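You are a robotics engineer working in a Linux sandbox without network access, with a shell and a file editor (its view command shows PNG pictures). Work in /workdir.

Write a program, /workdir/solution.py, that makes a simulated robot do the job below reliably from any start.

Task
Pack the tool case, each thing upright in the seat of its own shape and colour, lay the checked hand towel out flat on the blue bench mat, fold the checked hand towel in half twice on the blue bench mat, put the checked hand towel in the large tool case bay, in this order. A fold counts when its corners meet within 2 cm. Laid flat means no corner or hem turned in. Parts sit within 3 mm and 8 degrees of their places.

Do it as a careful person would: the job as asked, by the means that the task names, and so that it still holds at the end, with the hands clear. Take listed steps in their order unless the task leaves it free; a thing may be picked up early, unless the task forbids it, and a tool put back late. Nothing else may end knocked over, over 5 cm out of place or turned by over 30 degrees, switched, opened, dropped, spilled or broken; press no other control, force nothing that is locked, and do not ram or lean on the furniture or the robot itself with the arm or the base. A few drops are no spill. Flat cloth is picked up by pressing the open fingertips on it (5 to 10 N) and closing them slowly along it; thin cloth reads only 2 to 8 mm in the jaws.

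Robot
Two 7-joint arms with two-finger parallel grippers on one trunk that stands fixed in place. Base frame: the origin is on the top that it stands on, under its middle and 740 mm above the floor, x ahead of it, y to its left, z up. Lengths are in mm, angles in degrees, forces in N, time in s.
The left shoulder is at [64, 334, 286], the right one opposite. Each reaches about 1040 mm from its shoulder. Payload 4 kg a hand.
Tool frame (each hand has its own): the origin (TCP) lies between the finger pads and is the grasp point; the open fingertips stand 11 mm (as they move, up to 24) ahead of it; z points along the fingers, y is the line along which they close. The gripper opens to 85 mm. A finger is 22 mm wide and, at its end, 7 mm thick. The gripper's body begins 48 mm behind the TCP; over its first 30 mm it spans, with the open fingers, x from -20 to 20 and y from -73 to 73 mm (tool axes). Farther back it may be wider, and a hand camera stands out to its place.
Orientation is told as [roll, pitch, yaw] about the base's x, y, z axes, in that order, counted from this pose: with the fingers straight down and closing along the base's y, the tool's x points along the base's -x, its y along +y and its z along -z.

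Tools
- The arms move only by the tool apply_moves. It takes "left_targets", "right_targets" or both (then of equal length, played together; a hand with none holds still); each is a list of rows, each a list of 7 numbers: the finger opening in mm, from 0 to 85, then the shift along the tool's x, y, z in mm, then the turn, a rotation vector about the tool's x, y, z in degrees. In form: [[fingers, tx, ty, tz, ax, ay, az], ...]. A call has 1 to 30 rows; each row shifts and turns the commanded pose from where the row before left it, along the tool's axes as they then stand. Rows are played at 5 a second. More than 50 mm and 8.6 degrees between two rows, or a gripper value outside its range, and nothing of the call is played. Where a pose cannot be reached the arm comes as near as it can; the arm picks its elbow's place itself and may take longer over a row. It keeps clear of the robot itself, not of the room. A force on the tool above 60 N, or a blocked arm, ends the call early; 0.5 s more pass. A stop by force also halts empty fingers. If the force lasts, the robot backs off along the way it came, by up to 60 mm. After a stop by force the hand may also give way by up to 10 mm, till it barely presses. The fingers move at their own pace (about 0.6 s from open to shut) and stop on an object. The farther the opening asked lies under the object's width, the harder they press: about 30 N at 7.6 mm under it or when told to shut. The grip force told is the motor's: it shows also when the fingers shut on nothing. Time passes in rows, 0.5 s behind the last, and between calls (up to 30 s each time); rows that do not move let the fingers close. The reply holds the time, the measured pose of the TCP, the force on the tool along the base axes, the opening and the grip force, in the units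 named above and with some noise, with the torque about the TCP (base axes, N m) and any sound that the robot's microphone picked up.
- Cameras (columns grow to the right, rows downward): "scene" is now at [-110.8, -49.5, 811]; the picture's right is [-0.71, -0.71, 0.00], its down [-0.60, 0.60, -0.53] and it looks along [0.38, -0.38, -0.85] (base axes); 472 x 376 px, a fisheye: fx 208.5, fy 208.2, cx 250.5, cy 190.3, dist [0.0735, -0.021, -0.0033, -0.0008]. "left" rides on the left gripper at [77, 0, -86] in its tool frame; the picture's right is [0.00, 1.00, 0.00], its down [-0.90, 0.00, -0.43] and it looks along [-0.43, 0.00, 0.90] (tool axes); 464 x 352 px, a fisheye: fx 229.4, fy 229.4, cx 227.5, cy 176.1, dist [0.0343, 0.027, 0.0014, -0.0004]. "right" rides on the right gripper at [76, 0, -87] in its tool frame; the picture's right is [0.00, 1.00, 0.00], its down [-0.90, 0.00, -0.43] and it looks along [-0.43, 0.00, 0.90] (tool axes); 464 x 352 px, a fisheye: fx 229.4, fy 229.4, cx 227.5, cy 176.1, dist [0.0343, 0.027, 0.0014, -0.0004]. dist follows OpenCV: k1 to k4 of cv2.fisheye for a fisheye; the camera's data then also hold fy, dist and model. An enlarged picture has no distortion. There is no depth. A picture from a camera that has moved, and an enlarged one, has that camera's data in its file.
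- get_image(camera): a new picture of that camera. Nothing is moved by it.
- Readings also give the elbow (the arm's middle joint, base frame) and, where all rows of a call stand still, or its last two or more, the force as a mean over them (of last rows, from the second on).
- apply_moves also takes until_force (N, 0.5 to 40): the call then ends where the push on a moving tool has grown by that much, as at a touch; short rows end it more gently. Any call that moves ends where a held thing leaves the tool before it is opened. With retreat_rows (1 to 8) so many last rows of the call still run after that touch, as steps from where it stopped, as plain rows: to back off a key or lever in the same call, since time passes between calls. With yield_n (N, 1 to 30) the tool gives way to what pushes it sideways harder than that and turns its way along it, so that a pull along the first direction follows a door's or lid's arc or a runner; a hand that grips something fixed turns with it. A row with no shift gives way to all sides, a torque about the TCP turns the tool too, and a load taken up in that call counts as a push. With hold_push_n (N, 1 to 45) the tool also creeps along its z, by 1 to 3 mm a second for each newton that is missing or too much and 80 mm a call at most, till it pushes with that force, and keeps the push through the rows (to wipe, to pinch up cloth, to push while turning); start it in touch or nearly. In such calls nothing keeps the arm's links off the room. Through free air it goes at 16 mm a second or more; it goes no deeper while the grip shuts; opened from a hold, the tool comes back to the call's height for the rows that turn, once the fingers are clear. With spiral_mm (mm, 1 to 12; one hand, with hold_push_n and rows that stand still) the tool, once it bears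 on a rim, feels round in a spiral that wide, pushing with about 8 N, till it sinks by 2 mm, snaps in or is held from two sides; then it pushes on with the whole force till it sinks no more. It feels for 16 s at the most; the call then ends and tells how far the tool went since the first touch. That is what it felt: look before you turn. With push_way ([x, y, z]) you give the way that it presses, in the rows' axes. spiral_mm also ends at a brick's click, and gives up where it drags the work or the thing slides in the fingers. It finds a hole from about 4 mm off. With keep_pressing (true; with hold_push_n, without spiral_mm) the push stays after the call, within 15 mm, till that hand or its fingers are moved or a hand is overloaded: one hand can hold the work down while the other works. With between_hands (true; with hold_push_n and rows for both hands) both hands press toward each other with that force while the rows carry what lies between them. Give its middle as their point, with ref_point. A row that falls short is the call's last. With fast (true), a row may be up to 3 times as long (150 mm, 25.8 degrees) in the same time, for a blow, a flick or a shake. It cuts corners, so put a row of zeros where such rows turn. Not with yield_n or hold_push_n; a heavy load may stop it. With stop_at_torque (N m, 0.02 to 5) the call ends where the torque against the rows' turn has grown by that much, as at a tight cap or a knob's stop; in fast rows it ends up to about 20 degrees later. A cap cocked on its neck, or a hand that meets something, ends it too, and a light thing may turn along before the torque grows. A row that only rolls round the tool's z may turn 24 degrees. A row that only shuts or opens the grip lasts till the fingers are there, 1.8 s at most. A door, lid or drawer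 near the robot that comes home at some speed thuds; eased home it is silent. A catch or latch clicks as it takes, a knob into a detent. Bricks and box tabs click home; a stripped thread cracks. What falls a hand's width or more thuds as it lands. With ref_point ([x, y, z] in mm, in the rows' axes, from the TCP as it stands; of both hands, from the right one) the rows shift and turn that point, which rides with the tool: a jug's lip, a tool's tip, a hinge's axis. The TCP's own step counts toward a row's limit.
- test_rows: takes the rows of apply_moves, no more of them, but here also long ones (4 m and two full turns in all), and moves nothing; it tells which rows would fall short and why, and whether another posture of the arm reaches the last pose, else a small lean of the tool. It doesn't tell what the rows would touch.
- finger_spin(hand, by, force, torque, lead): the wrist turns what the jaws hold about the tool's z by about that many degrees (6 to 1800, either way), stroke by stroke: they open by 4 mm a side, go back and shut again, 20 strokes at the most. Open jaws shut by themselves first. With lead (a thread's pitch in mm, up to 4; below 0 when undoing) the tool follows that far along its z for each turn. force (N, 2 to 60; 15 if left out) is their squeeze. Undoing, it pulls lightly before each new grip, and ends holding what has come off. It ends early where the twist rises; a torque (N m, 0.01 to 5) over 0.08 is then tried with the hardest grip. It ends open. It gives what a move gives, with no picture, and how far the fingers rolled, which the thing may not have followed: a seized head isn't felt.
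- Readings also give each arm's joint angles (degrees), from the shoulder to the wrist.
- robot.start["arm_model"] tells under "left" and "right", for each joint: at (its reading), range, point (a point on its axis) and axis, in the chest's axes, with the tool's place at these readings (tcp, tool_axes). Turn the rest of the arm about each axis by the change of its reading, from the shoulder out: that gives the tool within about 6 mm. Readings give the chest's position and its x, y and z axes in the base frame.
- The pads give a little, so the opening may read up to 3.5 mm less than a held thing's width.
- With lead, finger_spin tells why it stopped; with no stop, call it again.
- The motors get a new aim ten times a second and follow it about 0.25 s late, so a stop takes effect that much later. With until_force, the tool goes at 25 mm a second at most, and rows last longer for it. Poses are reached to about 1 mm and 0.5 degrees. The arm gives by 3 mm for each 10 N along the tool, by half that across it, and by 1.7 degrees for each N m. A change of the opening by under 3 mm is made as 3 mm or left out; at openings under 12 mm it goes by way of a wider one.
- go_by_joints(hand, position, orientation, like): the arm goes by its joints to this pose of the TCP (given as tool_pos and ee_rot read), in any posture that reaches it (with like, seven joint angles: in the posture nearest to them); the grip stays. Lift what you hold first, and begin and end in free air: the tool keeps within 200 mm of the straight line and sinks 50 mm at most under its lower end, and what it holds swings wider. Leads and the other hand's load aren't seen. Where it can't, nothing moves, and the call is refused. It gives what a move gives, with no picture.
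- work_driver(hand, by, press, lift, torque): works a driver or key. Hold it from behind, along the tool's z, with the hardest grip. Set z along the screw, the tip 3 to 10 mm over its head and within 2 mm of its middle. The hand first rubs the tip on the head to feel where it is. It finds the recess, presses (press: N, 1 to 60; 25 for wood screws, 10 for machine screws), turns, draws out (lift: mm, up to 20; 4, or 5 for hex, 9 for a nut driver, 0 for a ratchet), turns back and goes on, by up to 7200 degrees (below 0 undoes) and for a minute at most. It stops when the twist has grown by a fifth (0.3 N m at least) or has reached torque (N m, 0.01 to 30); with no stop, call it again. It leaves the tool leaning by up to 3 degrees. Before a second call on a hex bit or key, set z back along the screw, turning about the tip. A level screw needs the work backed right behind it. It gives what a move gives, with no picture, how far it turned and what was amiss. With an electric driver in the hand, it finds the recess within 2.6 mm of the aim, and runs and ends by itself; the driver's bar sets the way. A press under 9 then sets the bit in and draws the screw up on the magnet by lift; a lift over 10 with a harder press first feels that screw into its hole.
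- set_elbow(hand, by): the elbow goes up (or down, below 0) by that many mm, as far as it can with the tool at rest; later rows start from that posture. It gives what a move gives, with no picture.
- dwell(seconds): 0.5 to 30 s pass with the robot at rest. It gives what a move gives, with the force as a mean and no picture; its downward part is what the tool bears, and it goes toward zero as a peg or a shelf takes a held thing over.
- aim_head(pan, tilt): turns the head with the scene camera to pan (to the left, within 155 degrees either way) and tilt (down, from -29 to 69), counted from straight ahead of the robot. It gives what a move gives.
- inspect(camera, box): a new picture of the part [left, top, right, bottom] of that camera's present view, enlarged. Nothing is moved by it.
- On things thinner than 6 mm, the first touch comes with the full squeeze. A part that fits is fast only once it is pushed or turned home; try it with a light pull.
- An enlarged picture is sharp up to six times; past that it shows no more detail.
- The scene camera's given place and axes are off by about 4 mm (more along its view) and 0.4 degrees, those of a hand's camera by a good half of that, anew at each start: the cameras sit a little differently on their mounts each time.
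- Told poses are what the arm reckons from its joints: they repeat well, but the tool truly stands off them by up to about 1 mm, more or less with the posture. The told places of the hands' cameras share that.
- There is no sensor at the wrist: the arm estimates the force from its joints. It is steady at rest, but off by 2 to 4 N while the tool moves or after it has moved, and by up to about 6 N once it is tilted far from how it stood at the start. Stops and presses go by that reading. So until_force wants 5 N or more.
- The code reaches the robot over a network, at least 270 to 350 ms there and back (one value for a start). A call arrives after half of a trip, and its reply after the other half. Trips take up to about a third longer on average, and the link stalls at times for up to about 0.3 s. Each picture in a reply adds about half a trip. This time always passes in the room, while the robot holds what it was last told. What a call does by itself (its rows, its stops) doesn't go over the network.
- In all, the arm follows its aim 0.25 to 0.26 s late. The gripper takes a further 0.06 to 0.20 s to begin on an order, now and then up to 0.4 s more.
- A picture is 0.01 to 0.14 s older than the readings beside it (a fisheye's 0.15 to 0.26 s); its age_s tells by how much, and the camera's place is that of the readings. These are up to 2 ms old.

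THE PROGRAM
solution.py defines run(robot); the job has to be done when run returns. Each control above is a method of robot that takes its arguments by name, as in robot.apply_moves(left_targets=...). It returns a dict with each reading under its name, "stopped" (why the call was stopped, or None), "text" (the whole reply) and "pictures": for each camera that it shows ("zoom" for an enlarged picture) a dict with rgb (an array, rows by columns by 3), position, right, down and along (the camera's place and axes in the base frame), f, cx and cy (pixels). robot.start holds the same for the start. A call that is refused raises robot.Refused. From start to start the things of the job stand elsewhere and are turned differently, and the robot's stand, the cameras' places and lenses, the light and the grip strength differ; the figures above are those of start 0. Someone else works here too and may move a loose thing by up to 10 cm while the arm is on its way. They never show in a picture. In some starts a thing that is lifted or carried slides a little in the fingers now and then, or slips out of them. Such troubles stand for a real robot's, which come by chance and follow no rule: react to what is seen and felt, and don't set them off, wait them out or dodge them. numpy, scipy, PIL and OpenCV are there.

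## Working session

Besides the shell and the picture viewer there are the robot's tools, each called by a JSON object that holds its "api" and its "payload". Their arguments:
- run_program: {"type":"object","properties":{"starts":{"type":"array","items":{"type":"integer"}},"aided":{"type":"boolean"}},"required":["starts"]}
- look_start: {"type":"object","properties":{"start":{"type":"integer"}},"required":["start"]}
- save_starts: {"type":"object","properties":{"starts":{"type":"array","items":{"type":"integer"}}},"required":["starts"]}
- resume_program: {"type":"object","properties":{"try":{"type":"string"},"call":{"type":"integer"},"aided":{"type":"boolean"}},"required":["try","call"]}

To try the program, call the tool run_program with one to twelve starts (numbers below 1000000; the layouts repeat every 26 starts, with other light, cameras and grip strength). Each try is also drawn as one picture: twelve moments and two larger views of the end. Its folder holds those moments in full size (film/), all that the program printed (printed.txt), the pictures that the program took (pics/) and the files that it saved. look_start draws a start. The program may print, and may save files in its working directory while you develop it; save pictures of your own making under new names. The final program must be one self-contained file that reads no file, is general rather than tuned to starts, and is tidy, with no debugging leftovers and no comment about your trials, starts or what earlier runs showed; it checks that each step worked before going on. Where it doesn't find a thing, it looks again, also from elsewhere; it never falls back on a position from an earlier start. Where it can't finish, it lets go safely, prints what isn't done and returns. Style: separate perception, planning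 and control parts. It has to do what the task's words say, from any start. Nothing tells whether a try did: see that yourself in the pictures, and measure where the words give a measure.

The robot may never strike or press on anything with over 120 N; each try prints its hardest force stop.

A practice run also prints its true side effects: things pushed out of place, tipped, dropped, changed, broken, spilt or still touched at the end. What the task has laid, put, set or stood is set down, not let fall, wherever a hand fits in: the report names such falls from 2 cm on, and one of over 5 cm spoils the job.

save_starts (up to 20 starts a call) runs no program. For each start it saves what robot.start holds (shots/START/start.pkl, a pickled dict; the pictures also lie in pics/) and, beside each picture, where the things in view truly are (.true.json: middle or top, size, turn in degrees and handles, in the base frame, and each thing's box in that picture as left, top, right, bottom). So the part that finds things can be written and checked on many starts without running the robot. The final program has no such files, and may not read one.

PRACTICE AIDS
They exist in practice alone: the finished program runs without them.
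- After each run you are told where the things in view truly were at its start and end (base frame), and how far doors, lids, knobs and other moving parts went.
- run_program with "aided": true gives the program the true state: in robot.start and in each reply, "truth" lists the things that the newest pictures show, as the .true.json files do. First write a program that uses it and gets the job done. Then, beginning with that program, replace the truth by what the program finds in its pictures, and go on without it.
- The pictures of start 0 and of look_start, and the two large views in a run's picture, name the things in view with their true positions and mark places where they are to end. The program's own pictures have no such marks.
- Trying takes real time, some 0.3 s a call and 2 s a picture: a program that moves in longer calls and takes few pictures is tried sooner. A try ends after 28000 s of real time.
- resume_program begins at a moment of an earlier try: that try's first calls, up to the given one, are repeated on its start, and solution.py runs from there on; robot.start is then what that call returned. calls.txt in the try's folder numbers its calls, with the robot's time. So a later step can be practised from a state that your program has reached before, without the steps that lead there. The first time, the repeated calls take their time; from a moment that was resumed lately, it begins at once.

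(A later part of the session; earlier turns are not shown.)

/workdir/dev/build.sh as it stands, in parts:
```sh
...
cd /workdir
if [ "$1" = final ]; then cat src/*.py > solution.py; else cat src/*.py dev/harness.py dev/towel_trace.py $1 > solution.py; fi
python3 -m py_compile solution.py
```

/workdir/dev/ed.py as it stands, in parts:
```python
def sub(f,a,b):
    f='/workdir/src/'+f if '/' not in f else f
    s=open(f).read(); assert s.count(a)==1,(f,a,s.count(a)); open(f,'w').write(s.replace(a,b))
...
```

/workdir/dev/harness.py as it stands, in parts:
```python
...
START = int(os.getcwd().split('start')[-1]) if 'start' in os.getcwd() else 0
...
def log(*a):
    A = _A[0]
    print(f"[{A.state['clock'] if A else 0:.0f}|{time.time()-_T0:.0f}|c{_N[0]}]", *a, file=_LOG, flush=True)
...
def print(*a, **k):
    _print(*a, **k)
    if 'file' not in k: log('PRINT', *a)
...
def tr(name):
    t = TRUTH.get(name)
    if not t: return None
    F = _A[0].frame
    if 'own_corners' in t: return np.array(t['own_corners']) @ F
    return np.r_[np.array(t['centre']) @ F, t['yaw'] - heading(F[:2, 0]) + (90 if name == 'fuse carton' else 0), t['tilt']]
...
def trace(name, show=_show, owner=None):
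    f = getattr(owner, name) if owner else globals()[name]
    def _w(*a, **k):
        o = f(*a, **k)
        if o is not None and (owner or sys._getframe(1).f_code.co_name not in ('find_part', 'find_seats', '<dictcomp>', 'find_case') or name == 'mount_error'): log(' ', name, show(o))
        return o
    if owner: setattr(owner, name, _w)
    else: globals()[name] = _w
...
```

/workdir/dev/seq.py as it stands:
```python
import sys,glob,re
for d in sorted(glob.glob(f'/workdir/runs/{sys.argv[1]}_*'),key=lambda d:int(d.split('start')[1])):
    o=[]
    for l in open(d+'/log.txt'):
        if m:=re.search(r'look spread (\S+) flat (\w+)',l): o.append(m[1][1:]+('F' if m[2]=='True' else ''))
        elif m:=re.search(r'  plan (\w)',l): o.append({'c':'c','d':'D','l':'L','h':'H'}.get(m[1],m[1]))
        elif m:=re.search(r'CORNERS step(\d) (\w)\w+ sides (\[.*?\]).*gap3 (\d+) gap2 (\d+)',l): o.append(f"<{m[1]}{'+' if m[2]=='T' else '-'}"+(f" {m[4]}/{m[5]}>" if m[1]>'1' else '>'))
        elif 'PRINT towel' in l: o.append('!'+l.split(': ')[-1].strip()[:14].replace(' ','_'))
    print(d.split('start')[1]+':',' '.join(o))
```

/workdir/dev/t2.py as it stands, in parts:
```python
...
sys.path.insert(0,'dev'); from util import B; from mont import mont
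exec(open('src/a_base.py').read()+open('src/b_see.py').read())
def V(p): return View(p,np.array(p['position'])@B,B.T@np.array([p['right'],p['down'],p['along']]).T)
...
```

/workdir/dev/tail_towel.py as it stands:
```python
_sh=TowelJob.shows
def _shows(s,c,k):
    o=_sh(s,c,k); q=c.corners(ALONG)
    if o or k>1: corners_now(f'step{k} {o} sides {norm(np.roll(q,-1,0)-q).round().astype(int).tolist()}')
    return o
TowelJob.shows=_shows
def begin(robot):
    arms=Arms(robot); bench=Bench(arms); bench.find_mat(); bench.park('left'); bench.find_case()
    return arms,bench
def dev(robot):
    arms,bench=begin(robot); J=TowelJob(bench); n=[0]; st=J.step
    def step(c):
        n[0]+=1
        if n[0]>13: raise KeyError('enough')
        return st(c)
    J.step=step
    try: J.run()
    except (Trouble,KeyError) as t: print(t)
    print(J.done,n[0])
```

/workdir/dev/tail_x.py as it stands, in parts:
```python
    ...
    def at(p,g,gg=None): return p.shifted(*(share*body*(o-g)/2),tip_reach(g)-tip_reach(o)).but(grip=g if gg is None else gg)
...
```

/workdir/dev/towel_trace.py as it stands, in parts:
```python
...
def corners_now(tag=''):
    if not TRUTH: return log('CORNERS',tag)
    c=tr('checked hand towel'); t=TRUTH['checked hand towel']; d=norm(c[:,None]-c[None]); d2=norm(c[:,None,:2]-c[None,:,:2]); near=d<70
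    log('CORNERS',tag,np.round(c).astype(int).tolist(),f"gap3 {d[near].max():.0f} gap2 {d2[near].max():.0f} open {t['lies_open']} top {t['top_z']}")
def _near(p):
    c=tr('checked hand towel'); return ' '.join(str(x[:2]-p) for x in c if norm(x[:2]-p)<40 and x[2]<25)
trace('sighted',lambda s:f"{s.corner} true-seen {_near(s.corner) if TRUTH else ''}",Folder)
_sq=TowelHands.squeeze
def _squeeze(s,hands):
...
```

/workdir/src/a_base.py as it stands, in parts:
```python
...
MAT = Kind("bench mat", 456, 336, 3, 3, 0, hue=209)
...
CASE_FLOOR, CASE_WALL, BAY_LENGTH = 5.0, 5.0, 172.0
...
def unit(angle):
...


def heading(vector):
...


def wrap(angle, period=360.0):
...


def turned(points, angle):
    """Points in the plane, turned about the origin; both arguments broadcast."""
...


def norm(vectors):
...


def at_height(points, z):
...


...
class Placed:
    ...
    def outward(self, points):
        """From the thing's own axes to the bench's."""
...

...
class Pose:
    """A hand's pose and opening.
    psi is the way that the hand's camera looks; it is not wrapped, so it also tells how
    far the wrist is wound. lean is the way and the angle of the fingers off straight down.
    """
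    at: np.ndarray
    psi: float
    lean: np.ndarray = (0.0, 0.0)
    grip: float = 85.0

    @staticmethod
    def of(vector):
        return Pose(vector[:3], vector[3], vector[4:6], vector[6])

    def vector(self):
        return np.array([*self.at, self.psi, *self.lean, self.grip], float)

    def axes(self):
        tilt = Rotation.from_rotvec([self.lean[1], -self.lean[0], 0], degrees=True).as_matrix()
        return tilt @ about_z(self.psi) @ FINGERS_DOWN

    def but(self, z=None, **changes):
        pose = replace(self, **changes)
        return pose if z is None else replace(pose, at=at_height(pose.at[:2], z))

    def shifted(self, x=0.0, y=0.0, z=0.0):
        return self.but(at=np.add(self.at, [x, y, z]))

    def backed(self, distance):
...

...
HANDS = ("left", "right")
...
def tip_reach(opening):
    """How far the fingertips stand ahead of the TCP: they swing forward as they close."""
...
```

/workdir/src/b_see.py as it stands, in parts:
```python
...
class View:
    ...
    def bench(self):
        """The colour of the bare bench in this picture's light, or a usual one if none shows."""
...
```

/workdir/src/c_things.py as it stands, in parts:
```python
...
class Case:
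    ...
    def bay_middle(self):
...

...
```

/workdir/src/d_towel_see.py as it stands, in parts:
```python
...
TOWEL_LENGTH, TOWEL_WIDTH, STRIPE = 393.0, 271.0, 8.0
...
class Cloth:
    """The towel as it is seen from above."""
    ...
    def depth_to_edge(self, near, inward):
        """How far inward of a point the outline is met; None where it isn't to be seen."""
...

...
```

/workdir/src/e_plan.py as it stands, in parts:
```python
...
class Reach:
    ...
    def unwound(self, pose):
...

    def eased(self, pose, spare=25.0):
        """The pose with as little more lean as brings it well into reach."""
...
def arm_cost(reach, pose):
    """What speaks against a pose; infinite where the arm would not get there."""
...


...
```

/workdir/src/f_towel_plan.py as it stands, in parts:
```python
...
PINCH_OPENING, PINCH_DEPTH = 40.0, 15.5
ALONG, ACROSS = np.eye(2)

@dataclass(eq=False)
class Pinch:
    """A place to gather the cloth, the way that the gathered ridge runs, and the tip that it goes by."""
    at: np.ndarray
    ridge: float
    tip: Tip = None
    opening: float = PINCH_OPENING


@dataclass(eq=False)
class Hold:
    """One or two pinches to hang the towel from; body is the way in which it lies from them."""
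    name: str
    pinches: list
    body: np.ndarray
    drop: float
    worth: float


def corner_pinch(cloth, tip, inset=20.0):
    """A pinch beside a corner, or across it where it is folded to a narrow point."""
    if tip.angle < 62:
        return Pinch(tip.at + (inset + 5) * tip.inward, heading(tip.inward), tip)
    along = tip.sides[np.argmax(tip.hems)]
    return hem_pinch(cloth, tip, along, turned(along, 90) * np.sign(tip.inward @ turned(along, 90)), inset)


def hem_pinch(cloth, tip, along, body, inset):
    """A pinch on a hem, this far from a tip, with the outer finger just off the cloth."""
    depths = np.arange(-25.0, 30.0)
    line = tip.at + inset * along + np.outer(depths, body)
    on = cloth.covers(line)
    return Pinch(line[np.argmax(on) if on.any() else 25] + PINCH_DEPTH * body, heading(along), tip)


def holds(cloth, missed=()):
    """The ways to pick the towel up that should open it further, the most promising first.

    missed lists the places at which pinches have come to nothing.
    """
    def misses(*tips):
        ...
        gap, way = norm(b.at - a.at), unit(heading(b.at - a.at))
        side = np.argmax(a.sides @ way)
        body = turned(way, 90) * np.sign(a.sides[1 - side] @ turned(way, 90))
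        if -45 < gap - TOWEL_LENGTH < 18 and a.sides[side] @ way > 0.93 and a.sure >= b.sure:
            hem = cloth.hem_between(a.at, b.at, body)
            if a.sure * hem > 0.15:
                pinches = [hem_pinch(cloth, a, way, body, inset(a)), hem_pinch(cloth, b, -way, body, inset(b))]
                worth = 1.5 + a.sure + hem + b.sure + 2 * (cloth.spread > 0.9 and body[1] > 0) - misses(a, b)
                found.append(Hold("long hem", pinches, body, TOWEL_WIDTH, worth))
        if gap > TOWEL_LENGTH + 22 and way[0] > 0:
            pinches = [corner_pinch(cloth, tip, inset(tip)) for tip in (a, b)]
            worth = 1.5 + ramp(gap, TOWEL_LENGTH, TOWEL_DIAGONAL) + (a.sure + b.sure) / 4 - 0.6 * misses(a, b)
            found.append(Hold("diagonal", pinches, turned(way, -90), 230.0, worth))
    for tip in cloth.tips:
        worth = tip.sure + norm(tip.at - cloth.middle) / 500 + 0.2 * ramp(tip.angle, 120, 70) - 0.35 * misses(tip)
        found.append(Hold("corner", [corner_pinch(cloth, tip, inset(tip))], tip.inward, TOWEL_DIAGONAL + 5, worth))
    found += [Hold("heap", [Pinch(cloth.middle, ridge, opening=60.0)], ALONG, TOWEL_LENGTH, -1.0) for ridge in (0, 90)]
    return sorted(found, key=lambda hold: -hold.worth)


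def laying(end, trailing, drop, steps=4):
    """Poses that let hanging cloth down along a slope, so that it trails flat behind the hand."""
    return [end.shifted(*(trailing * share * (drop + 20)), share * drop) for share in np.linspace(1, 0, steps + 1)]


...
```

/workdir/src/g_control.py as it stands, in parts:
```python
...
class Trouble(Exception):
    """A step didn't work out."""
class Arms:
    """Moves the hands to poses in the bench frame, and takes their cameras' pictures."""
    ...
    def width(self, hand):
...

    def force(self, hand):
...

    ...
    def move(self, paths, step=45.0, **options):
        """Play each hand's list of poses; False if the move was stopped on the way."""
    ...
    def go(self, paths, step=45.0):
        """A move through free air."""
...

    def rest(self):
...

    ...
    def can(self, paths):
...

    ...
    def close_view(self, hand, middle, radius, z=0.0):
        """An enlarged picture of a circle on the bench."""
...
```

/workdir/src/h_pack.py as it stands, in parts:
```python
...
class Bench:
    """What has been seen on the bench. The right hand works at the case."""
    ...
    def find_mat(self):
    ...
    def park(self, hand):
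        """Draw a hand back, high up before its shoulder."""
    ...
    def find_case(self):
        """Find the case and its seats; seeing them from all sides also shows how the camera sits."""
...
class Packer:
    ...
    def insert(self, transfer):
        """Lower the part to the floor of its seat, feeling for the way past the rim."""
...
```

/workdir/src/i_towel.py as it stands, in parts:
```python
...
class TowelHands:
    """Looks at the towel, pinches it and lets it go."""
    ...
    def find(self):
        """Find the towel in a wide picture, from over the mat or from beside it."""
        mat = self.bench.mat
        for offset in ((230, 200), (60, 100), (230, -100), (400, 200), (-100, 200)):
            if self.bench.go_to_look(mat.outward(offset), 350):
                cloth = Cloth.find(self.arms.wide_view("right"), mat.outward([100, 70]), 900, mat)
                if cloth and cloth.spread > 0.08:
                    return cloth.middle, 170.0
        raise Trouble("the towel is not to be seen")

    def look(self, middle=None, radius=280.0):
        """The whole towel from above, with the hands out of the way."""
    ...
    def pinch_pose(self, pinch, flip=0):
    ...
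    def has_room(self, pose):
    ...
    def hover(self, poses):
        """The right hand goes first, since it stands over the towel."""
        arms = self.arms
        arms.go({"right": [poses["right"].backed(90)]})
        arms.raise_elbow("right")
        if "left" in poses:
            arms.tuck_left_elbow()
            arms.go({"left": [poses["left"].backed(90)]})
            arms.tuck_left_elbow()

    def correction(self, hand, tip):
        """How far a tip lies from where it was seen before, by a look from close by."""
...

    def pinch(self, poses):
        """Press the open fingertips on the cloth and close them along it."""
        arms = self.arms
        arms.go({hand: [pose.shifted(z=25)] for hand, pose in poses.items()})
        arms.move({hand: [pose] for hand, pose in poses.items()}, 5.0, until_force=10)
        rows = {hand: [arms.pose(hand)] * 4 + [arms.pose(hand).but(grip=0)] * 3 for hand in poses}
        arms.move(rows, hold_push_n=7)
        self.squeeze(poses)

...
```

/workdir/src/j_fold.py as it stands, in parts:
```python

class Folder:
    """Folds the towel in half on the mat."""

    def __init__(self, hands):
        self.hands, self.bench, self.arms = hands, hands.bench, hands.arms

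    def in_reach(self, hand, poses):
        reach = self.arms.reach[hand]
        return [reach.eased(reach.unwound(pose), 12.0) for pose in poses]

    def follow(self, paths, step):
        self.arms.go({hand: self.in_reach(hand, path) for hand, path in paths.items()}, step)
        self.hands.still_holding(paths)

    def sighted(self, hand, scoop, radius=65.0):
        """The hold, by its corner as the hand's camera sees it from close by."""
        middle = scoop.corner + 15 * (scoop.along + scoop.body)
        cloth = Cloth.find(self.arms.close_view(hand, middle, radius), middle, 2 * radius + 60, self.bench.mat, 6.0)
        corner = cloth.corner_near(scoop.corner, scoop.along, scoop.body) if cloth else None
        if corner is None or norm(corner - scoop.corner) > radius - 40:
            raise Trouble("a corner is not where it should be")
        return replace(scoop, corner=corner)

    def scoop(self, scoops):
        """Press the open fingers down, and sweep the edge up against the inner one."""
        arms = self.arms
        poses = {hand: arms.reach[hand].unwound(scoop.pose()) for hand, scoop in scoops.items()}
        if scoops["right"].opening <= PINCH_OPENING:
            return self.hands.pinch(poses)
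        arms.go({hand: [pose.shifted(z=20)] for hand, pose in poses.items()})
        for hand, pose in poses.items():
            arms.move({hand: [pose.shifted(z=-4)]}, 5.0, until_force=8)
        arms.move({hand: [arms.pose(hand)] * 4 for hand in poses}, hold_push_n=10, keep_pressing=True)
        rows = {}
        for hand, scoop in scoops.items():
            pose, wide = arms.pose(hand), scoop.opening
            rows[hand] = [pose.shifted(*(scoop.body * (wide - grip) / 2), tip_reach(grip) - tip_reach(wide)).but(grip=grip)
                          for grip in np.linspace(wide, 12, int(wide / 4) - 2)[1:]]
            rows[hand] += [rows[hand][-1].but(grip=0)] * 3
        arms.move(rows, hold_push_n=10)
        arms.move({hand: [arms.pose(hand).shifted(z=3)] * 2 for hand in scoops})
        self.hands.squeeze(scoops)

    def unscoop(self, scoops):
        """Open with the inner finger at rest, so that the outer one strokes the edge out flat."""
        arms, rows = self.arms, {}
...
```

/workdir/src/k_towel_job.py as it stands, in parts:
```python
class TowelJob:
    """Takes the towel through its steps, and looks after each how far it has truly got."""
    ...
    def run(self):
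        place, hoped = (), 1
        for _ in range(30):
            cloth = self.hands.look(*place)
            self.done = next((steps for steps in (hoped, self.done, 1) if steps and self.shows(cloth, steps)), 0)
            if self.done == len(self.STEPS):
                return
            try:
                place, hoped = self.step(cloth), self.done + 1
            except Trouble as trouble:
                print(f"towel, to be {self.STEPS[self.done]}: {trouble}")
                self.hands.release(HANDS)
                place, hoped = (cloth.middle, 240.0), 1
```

View /workdir/view/a.png

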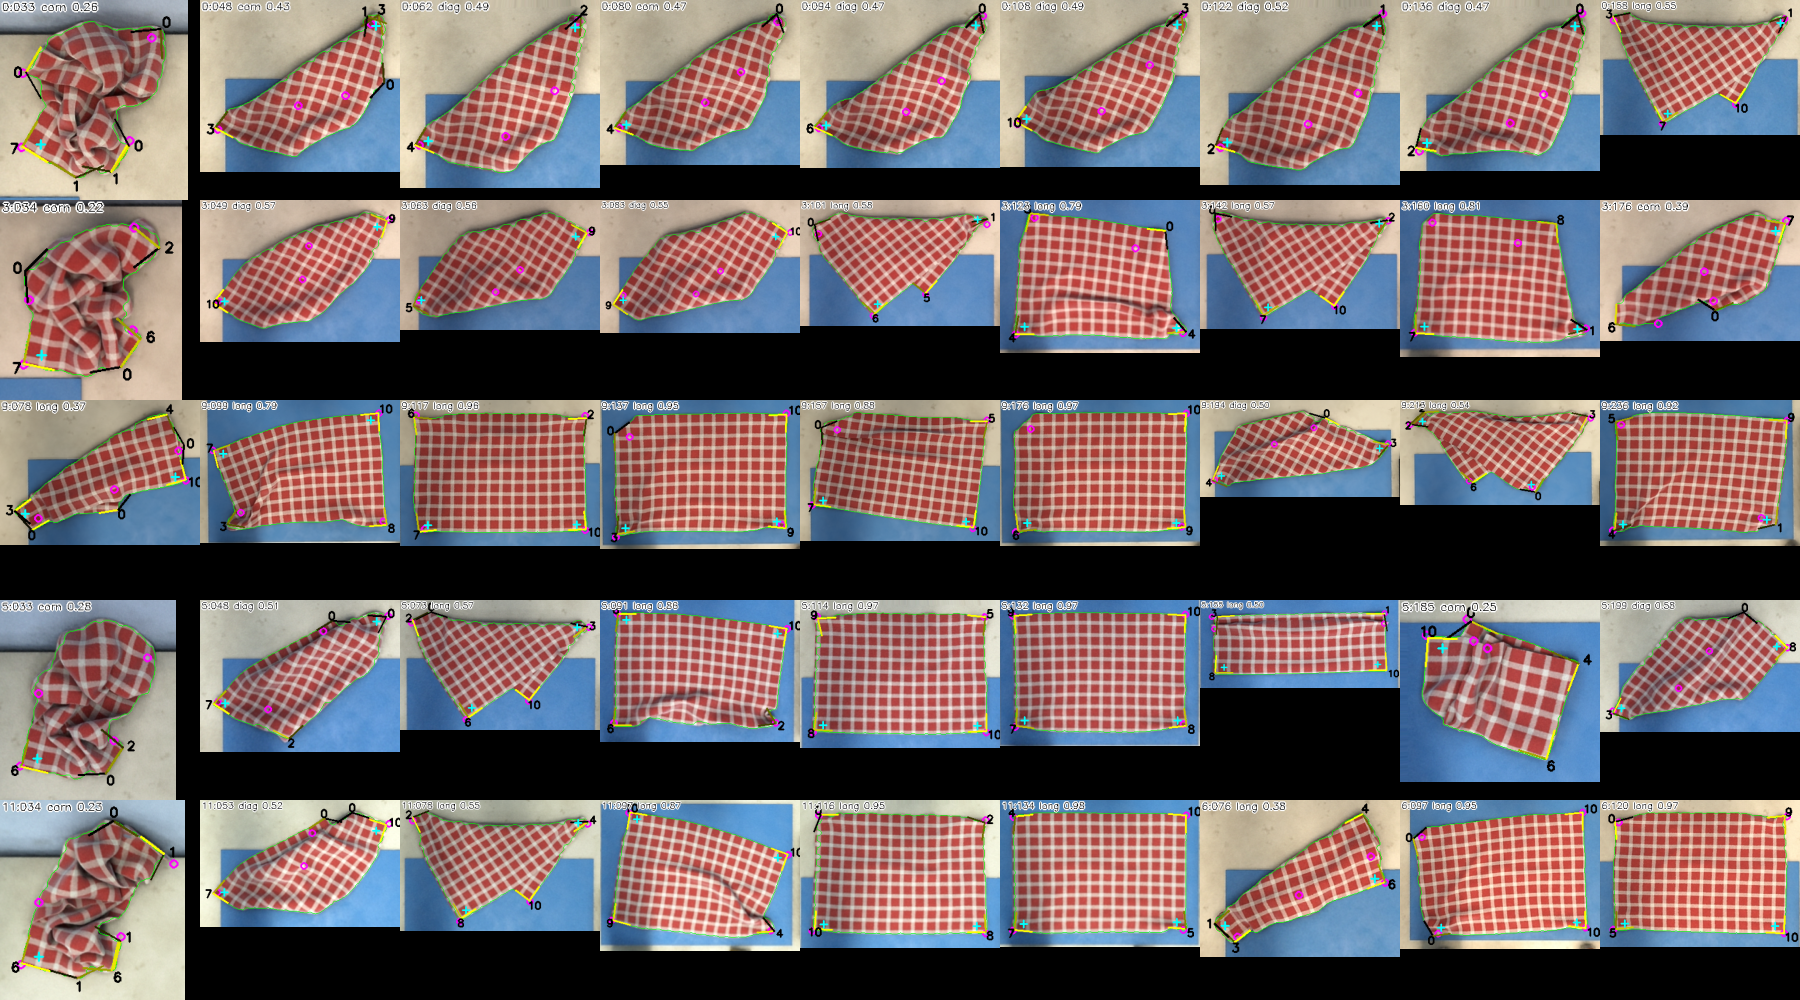

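```bash
cd /workdir; cp -r src old_src_095; cat dev/ed.py; python3 - <<'EOF'
import sys; sys.path.insert(0,'dev')
from ed import *
sub('src/a_base.py','''    def vector(self):
        return np.array([*self.at''','''    @staticmethod
    def by_tips(point, z, psi, lean=(0.0, 0.0), grip=0.0):
        """The pose that has the middle of the fingertips over a point, at this height."""
        return Pose(at_height(point, z), psi, np.array(lean, float), grip).backed(tip_reach(grip))

    def tips(self):
        return self.backed(-tip_reach(self.grip)).at

    def vector(self):
        return np.array([*self.at''')
s=open('src/f_towel_plan.py').read()
s=s[:s.index('def laying(')]+'''@dataclass(eq=False)
class Laying:
    """Hanging cloth is laid by brushing its free end along first, so that it trails flat behind the hands.

    drag is how far that end is drawn along, lead how far the wrists then lean ahead, and low
    how high the fingertips stay over their end.
    """
    trailing: np.ndarray
    hang: float
    drag: float = 35.0
    lead: float = 30.0
    low: float = 4.0

    def path(self, start, end):
        """Three poses up from a pinch, till the cloth hangs free, and five down to the end."""
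        def before_end(distance, height, lead=0.0):
            point = end.tips()
            return Pose.by_tips(point[:2] + distance * self.trailing, point[2] + height, end.psi,
                                end.lean + lead * self.trailing)

        start, touch = start.but(grip=0), self.hang + self.drag
        top = before_end(touch + 20, self.hang + 25)
        return [start.shifted(z=20), start.but(at=(start.at + top.at) / 2).but(z=0.85 * top.at[2] - 20), top,
                before_end(touch + 20, self.hang + 10), before_end(touch, self.hang),
                before_end(touch - 100, self.hang - 25, self.lead / 2),
                before_end(18, 16 + self.low, self.lead), before_end(0, self.low, self.lead)]


def spreading(hold, mat):
    """Where a hold's pinches are set down, and how.

    Beside the right arm there is no room to begin, so what trails toward it ends beyond the mat.
    """
    if len(hold.pinches) == 1:
        return [mat.outward([-230, 65])], Laying(unit(18.0), hold.hang, 10.0, 0.0)
    span = hold.pinches[1].at - hold.pinches[0].at
    laying = Laying(ACROSS * np.sign(hold.body @ turned(span, 90)), hold.hang, 35.0, *HEM_END)
    row = 7 - (TOWEL_WIDTH / 2 - PINCH_DEPTH) if laying.trailing[1] > 0 else hold.hang + 30
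    return [mat.outward([side * norm(span) / 2, row]) for side in (-1, 1)], laying


HEM_END = [15.0, 12.0]


def sliding(cloth, mat):
    """Where the hands press beside the near hem, and where to, to draw a spread towel onto the mat; or None."""
    corners = cloth.corners(ALONG)
    way = unit(heading(corners[1] - corners[0]))
    true = [any(norm(tip.at - corner) < 14 for tip in cloth.tips) for corner in corners[:2]]
    half = np.array([TOWEL_LENGTH, TOWEL_WIDTH]) / 2
    slides = {}
    for hand, corner, side in zip(HANDS, corners, (-1, 1)):
        inset = np.array([-side * 36.0, 18.0])
        slides[hand] = (corner + turned(inset, heading(way)), mat.outward(half * [side, -1] + inset + [3 * side, 6]))
    draw = min((start - end)[1] for start, end in slides.values())
    whole_hem = all(true) and abs(norm(corners[1] - corners[0]) - TOWEL_LENGTH) < 15
    return slides if cloth.spread > 0.85 and whole_hem and draw > 30 and abs(heading(way)) < 20 else None


@dataclass(eq=False)
class EdgeHold:
    """A place on an edge of the cloth, and how a hand stands to it: the fingers' middle is depth inside."""
    edge: np.ndarray
    inward: np.ndarray
    depth: float
    psi: float
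    opening: float
    lean: np.ndarray = (0.0, 0.0)

    def pose(self):
        dip = 11 * np.sin(np.radians(norm(np.array(self.lean))))
        return Pose.by_tips(self.edge + self.depth * self.inward, MAT.height + 2 + dip, self.psi, self.lean, self.opening)


def first_fold(cloth):
    """The towel is lifted by the middles of its short edges, so that its halves hang side by side."""
    corners = cloth.corners(ALONG)
    left, right = corners[[0, 3]].mean(0), corners[[1, 2]].mean(0)
    way = unit(heading(right - left))
    return {"left": EdgeHold(left, way, 9.0, heading(way) + 180, PINCH_OPENING),
            "right": EdgeHold(right, -way, 9.0, heading(way) + 180, PINCH_OPENING)}


def first_laying(holds, mat):
    """The strip is laid with its fold on the far side."""
    half = norm(holds["right"].pose().at - holds["left"].pose().at) / 2
    ends = {hand: Pose.by_tips(mat.outward([side * half, 132]), MAT.height, 180.0) for hand, side in zip(HANDS, (-1, 1))}
    return ends, Laying(-ACROSS, TOWEL_WIDTH / 2 - 11)


def second_fold(cloth):
    """The strip is lifted by the middle of its hems; spine_hold tells the left hand's place."""
    corners = cloth.corners(ALONG)
    way = unit(heading(corners[1] - corners[0] + corners[2] - corners[3]))
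    inward, middle = turned(way, 90), corners.mean(0)
    edge = middle + inward * ((corners[:2].mean(0) - middle) @ inward)
    return EdgeHold(edge, inward, 13.0, heading(way) + 270, 54.0)


def spine_hold(hems):
    """The hold across the strip from its hems. The left wrist leans away, to leave the right hand room."""
    return replace(hems, depth=TOWEL_WIDTH / 2 - 8.5, lean=-30 * hems.inward)


def second_laying(apart, mat):
    """The packet is laid with its closed end toward the left arm."""
    left = mat.outward([-175, 135])
    ends = {"left": Pose.by_tips(left, MAT.height + 6, 270.0, -30 * ACROSS),
            "right": Pose.by_tips(left - apart * ACROSS, MAT.height, 270.0)}
    return ends, Laying(ALONG, TOWEL_LENGTH / 2 - 8, 60.0, 30.0, 7.0)


STOW = dict(inset=56.0, opening=72.0, back=45.0, lead=15.0, low=12.0)


def packet_hold(cloth):
    """A deep hold on the closed end of the folded towel, with the outer finger just off it."""
    corners = cloth.corners(ALONG)
    inward = unit(heading(corners[1] - corners[0]))
    return EdgeHold(corners[0] + STOW["inset"] * turned(inward, 90), inward, STOW["opening"] / 2 - 5,
                    heading(inward) + 270, STOW["opening"], 4 * inward)


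def into_bay(start, inward, case):
    """The way up and round to the bay, and the way down; the packet's open end is drawn in over the wall."""
    along = unit(wrap(case.body.yaw, 180))
    way, hang, back = turned(along, 90), 160.0, STOW["back"]
    middle = case.bay_middle() - (TOWEL_WIDTH / 4 - STOW["inset"]) * along

    def at_bay(distance, z, lean):
        return Pose.by_tips(middle + distance * way, z, heading(along) + 180, lean * way)

    def lifted(distance, z):
        return Pose.by_tips(start.tips()[:2] + distance * inward, z, start.psi)

    return ([lifted(0, 25), lifted(50, 0.75 * hang), lifted(140, hang + 50),
             at_bay(-146, hang + 80, back / 2).shifted(*(-80 * along)), at_bay(-216, hang + 60, back),
             at_bay(-211, hang + 28, back)],
            [at_bay(-116, hang + 4, back), at_bay(-36, 80, 0.6 * back), at_bay(26, 28, max(0, -STOW["lead"])),
             at_bay(54, CASE_FLOOR + STOW["low"], -STOW["lead"])])
'''
s=s.replace("    drop: float\n","    hang: float\n").replace('pinches, body, TOWEL_WIDTH, worth)','pinches, body, TOWEL_WIDTH - 20, worth)').replace('turned(way, -90), 230.0','turned(way, -90), 215.0').replace('TOWEL_DIAGONAL + 5','TOWEL_DIAGONAL + 25')
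open('src/f_towel_plan.py','w').write(s)

s=open('src/i_towel.py').read()
s=s[:s.index('    def pinch(self, poses):')]+'''    def sighted(self, hand, hold):
        """The hold, by its edge as the hand's camera sees it from close by."""
        cloth = Cloth.find(self.arms.close_view(hand, hold.edge, 60), hold.edge, 160, self.bench.mat, 6.0)
        depth = cloth.depth_to_edge(hold.edge, hold.inward) if cloth else None
        if depth is None or abs(depth) > 15:
            raise Trouble("its edge is not where it was")
        return replace(hold, edge=hold.edge + depth * hold.inward)

    def touch(self, poses):
        """Bring the open fingertips down on the cloth."""
        poses = {hand: self.arms.reach[hand].unwound(pose) for hand, pose in poses.items()}
        self.arms.go({hand: [pose.shifted(z=22)] for hand, pose in poses.items()})
        self.arms.move({hand: [pose.shifted(z=-1)] for hand, pose in poses.items()}, 5.0, until_force=10)

    def pinch(self, poses):
        """Press lightly and close along the cloth, which takes up one layer or an edge."""
        arms = self.arms
        self.touch(poses)
        arms.move({hand: [arms.pose(hand)] * 4 + [arms.pose(hand).but(grip=0)] * 3 for hand in poses}, hold_push_n=7)
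        self.squeeze(poses)

    def gather(self, poses, push, inward=np.zeros(2)):
        """Press firmly and close slowly, which takes up every layer; the finger that stands inward stays there."""
        arms, rows = self.arms, {}
        self.touch(poses)
        arms.move({hand: [arms.pose(hand)] * 4 for hand in poses}, hold_push_n=push, keep_pressing=True)
        for hand in poses:
            pose = arms.pose(hand)
            rows[hand] = [pose.backed(tip_reach(grip) - tip_reach(pose.grip))
                          .shifted(*(inward * (pose.grip - grip) / 2)).but(grip=grip)
                          for grip in np.linspace(pose.grip, 12, int(pose.grip / 4) - 2)]
            rows[hand] += [rows[hand][-1].but(grip=0)] * 3
        arms.move(rows, hold_push_n=push)
        arms.go({hand: [arms.pose(hand).shifted(z=push / 4)] * 3 for hand in poses})
        self.squeeze(poses)

    def squeeze(self, hands):
        """Wait till the shut fingers press with their full force."""
        for _ in range(4):
            if min(self.arms.state[hand + "_gripper_force"] for hand in hands) > 15:
                break
            self.arms.rest()
        self.still_holding(hands)

    def still_holding(self, hands):
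        if any(self.arms.width(hand) < 1.5 for hand in hands):
            raise Trouble("the fingers hold no cloth")

    def in_reach(self, hand, path):
        return [self.arms.reach[hand].eased(pose, 12.0) for pose in path]

    def carry(self, paths, step):
        self.arms.go({hand: self.in_reach(hand, path) for hand, path in paths.items()}, step)
        self.still_holding(paths)

    def lay(self, ends, laying, step=20.0):
        """Lift what is pinched, lay it down, and let it go."""
        paths = {hand: laying.path(self.arms.pose(hand), end) for hand, end in ends.items()}
        self.carry({hand: path[:3] for hand, path in paths.items()}, step)
        self.arms.rest()
        self.carry({hand: path[3:6] for hand, path in paths.items()}, 14.0)
        self.carry({hand: path[6:] for hand, path in paths.items()}, step)
        self.release(ends)

    def release(self, hands):
        opened = {hand: self.arms.pose(hand).but(grip=PINCH_OPENING - 4) for hand in hands}
        self.arms.move({hand: [pose] * 2 for hand, pose in opened.items()})
        for _ in range(2):
            if self.arms.move({hand: [pose.shifted(*(-25 * pose.axes()[:2, 2]), 35),
                                      pose.but(z=max(pose.at[2] + 35, 130))] for hand, pose in opened.items()}, 25.0):
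                break

    def give_up(self):
        """Set down on the mat whatever is still held, and open the hands."""
        arms, mat = self.arms, self.bench.mat
        shut = {hand: arms.pose(hand) for hand in HANDS if arms.grip[hand] == 0}
        if any(arms.width(hand) > 1.5 and pose.at[2] > 60 for hand, pose in shut.items()):
            middle = np.mean([pose.at[:2] for pose in shut.values()], 0)
            shift = mat.outward([0, 60]) - middle
            arms.move({hand: [pose.shifted(z=40), pose.shifted(*shift, 40)] for hand, pose in shut.items()}, 25.0)
            arms.move({hand: self.in_reach(hand, [pose.shifted(*shift).but(z=50)]) for hand, pose in shut.items()}, 25.0)
        self.release([hand for hand in HANDS if hand in shut or arms.pose(hand).at[2] < 100] or ["right"])


class Spreader:
    """Opens the towel out by hanging it from its corners and laying it down again."""

    def __init__(self, hands):
        self.hands, self.bench, self.arms = hands, hands.bench, hands.arms
        self.missed = []

    def run(self, cloth):
        """Move the towel once; tells where it should then lie."""
        slides = sliding(cloth, self.bench.mat)
        if slides:
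            return self.slide(slides)
        hold, poses, ends, laying = self.plan(cloth)
        self.missed += [pinch.tip.at for pinch in hold.pinches if pinch.tip]
        self.hands.hover(poses)
        shifts = {hand: self.hands.correction(hand, pinch.tip) if pinch.tip else np.zeros(2)
                  for hand, pinch in zip(poses, hold.pinches)}
        self.hands.pinch({hand: pose.shifted(*shifts[hand]) for hand, pose in poses.items()})
        self.hands.lay(ends, laying, 30.0)
        self.missed = []
        return np.mean([end.at[:2] for end in ends.values()], 0) + laying.hang / 2 * laying.trailing

    def plan(self, cloth):
        """The most promising hold that the arms can make, with the hands' poses at its start and its end."""
        for hold in holds(cloth, self.missed):
            hold = replace(hold, pinches=sorted(hold.pinches, key=lambda pinch: pinch.at @ [1, -0.5]))
            places, laying = spreading(hold, self.bench.mat)
            turn = wrap(heading(laying.trailing) - heading(hold.body))
            poses, ends, paths = {}, {}, {}
            for hand, pinch, place in zip(HANDS[-len(places):], hold.pinches, places):
                reach, options = self.arms.reach[hand], []
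                for flip in (0, 180):
                    pose = reach.unwound(self.hands.pinch_pose(pinch, flip))
                    end = Pose.by_tips(place, MAT.height, pose.psi + turn)
                    path = self.hands.in_reach(hand, laying.path(pose, end))
                    winding = max(abs(reach.winding(step)) for step in path)
                    if arm_cost(reach, pose) < np.inf and winding < 168 and self.hands.has_room(pose):
                        options.append((max(arm_cost(reach, pose), winding / 100), pose, end, path))
                if options:
                    _, poses[hand], ends[hand], paths[hand] = min(options, key=lambda option: option[0])
            if len(poses) == len(places) and self.arms.can(
                    {hand: [poses[hand].but(z=110), poses[hand]] + paths[hand] for hand in poses}):
                return hold, poses, ends, laying
        raise Trouble("no hold on it is in reach")

    def slide(self, slides):
        """Draw the towel onto the mat under the fingertips; what is turned under at its far side rolls out."""
        arms = self.arms
        poses = {hand: Pose.by_tips(start, MAT.height + 2, 180.0, grip=16.0) for hand, (start, _) in slides.items()}
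        self.hands.hover(poses)
        self.hands.touch(poses)
        rows = {}
        for hand, (start, end) in slides.items():
            pose = arms.pose(hand)
            rows[hand] = [pose] * 3 + self.hands.in_reach(hand, [pose.shifted(*step) for step in np.linspace(0, end - start, 7)])
        arms.move(rows, 14.0, hold_push_n=6)
        for _ in range(2):
            if arms.move({hand: [arms.pose(hand).but(z=130)] for hand in slides}, 25.0):
                break
        return self.bench.mat.at
'''
open('src/i_towel.py','w').write(s)

open('src/j_fold.py','w').write('''

class Folder:
    """Folds the towel by lifting it along its middle, and stows it. Each step tells where it then lies."""

    def __init__(self, hands):
        self.hands, self.bench, self.arms = hands, hands.bench, hands.arms

    def fold_lengthwise(self, cloth):
        hands, holds = self.hands, first_fold(cloth)
        hands.hover({hand: hold.pose() for hand, hold in holds.items()})
        holds = {hand: hands.sighted(hand, hold) for hand, hold in holds.items()}
        hands.pinch({hand: hold.pose() for hand, hold in holds.items()})
        return self.lay(*first_laying(holds, self.bench.mat))

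    def fold_across(self, cloth):
        hands, hems = self.hands, second_fold(cloth)
        hands.hover({"left": spine_hold(hems).pose().shifted(*(-35 * hems.inward), 10), "right": hems.pose()})
        hems = hands.sighted("right", hems)
        hands.gather({"left": spine_hold(hems).pose(), "right": hems.pose()}, 22.0)
        apart = (self.arms.pose("left").tips() - self.arms.pose("right").tips())[:2] @ hems.inward
        return self.lay(*second_laying(apart, self.bench.mat))

    def lay(self, ends, laying):
        self.hands.lay(ends, laying)
        return np.mean([end.tips()[:2] for end in ends.values()], 0) + 0.43 * laying.hang * laying.trailing

    def stow(self, cloth):
        hands, hold = self.hands, packet_hold(cloth)
        hands.hover({"right": hold.pose()})
        hold = hands.sighted("right", hold)
        hands.gather({"right": hold.pose()}, 10.0, hold.inward)
        way, down = into_bay(self.arms.pose("right"), hold.inward, self.bench.case)
        hands.carry({"right": way}, 20.0)
        hands.carry({"right": down}, 14.0)
        hands.release(["right"])
        return self.bench.case.bay_middle()
''')
sub('src/k_towel_job.py','''        mat = self.bench.mat
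        if self.done == 0:
            return self.spreader.run(cloth), 280.0
        if self.done == 1:
            return self.folder.run(first_fold(cloth, mat)), 220.0
        if self.done == 2:
            return self.folder.run(second_fold(cloth, mat)), 140.0
        return self.folder.stow(packet_hold(cloth)), 140.0
''','''        steps = (self.spreader.run, self.folder.fold_lengthwise, self.folder.fold_across, self.folder.stow)
        return steps[self.done](cloth), (280.0, 220.0, 140.0, 140.0)[self.done]
''')
sub('src/k_towel_job.py','self.hands.release(HANDS)','self.hands.give_up()')
sub('src/i_towel.py','''        arms = self.arms
        arms.go({"right": [poses["right"].backed(90)]})''','''        arms = self.arms
        poses = {hand: arms.reach[hand].unwound(pose) for hand, pose in poses.items()}
        arms.go({"right": [poses["right"].backed(90)]})''')
s=open('dev/towel_trace.py').read()
a=s.index('def _near(p):'); b=s.index('_sq=TowelHands.squeeze')
open('dev/towel_trace.py','w').write(s[:a]+"trace('sighted',lambda s:s.edge,TowelHands)\ntrace('slide',lambda s:'',Spreader)\n"+s[b:])
EOF
grep -n "bay_middle" -A4 src/c_things.py; cat dev/build.sh
```

```text
def sub(f,a,b):
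    f='/workdir/src/'+f if '/' not in f else f
    s=open(f).read(); assert s.count(a)==1,(f,a,s.count(a)); open(f,'w').write(s.replace(a,b))
def between(f,a,b,new):
    f='/workdir/src/'+f if '/' not in f else f
    s=open(f).read(); assert s.count(a)==1,(f,a,s.count(a)); i=s.index(a); j=s.index(b,i+1) if b else len(s); open(f,'w').write(s[:i]+new+s[j:])
232:    def bay_middle(self):
233-        return self.body.outward([CASE_WALL + (BAY_LENGTH - CASE.length) / 2, 0])
234-
235-    def walls(self):
236-        side = Kind("wall", CASE.length, CASE_WALL, CASE.height, CASE.height, 0)
#!/bin/bash
# build.sh [tail file]: dev build; build.sh final: clean build
cd /workdir
if [ "$1" = final ]; then cat src/*.py > solution.py; else cat src/*.py dev/harness.py dev/towel_trace.py $1 > solution.py; fi
python3 -m py_compile solution.py
```

```bash
cd /workdir; python3 - <<'EOF'
import sys; sys.path.insert(0,'dev')
from ed import *
sub('src/f_towel_plan.py','''    laying = Laying(ACROSS * np.sign(hold.body @ turned(span, 90)), hold.hang, 35.0, *HEM_END)
    row = 7 - (TOWEL_WIDTH / 2 - PINCH_DEPTH) if laying.trailing[1] > 0 else hold.hang + 30
''','''    if hold.body @ turned(span, 90) > 0:
        row, laying = 7 - (TOWEL_WIDTH / 2 - PINCH_DEPTH), Laying(ACROSS, hold.hang, 35.0, *HEM_END)
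    else:
        row, laying = hold.hang + 30, Laying(-ACROSS, hold.hang, 35.0, 0.0, HEM_END[1])
''')
open('dev/tail_towel.py','w').write('''_sh=TowelJob.shows
def _shows(s,c,k):
    o=_sh(s,c,k); q=c.corners(ALONG)
    if o or k>1: corners_now(f'step{k} {o} sides {norm(np.roll(q,-1,0)-q).round().astype(int).tolist()}')
    elif c.spread>.85 and TRUTH: t=tr('checked hand towel'); log('NEARLY',np.round(t).astype(int).tolist(),norm(np.roll(t,-1,0)-t).round().astype(int).tolist(),TRUTH['checked hand towel']['lies_open'])
    return o
TowelJob.shows=_shows
def begin(robot):
    arms=Arms(robot); bench=Bench(arms); bench.find_mat(); bench.park('left'); bench.find_case()
    return arms,bench
def dev(robot):
    arms,bench=begin(robot); J=TowelJob(bench); n=[0]; st=J.step
    HEM_END[:]=[(0.,4.),(15.,12.),(15.,28.)][START%3]
    STOW.update([{},dict(back=65.,lead=0.),dict(inset=45.,back=60.,lead=0.),dict(opening=64.,back=60.,lead=0.)][START%4])
    def step(c):
        n[0]+=1
        if n[0]>13: raise KeyError('enough')
        return st(c)
    J.step=step
    try: J.run()
    except (Trouble,KeyError) as t: print(t)
    print(J.done,n[0])
''')
sub('dev/seq.py',"        elif 'PRINT towel'","        elif '  slide' in l: o.append('S')\n        elif 'Error' in l or 'PRINT the' in l: o.append('!!'+l.strip()[-60:])\n        elif 'PRINT towel'")
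EOF
dev/build.sh dev/tail_towel.py
```

```text
(no output)
```

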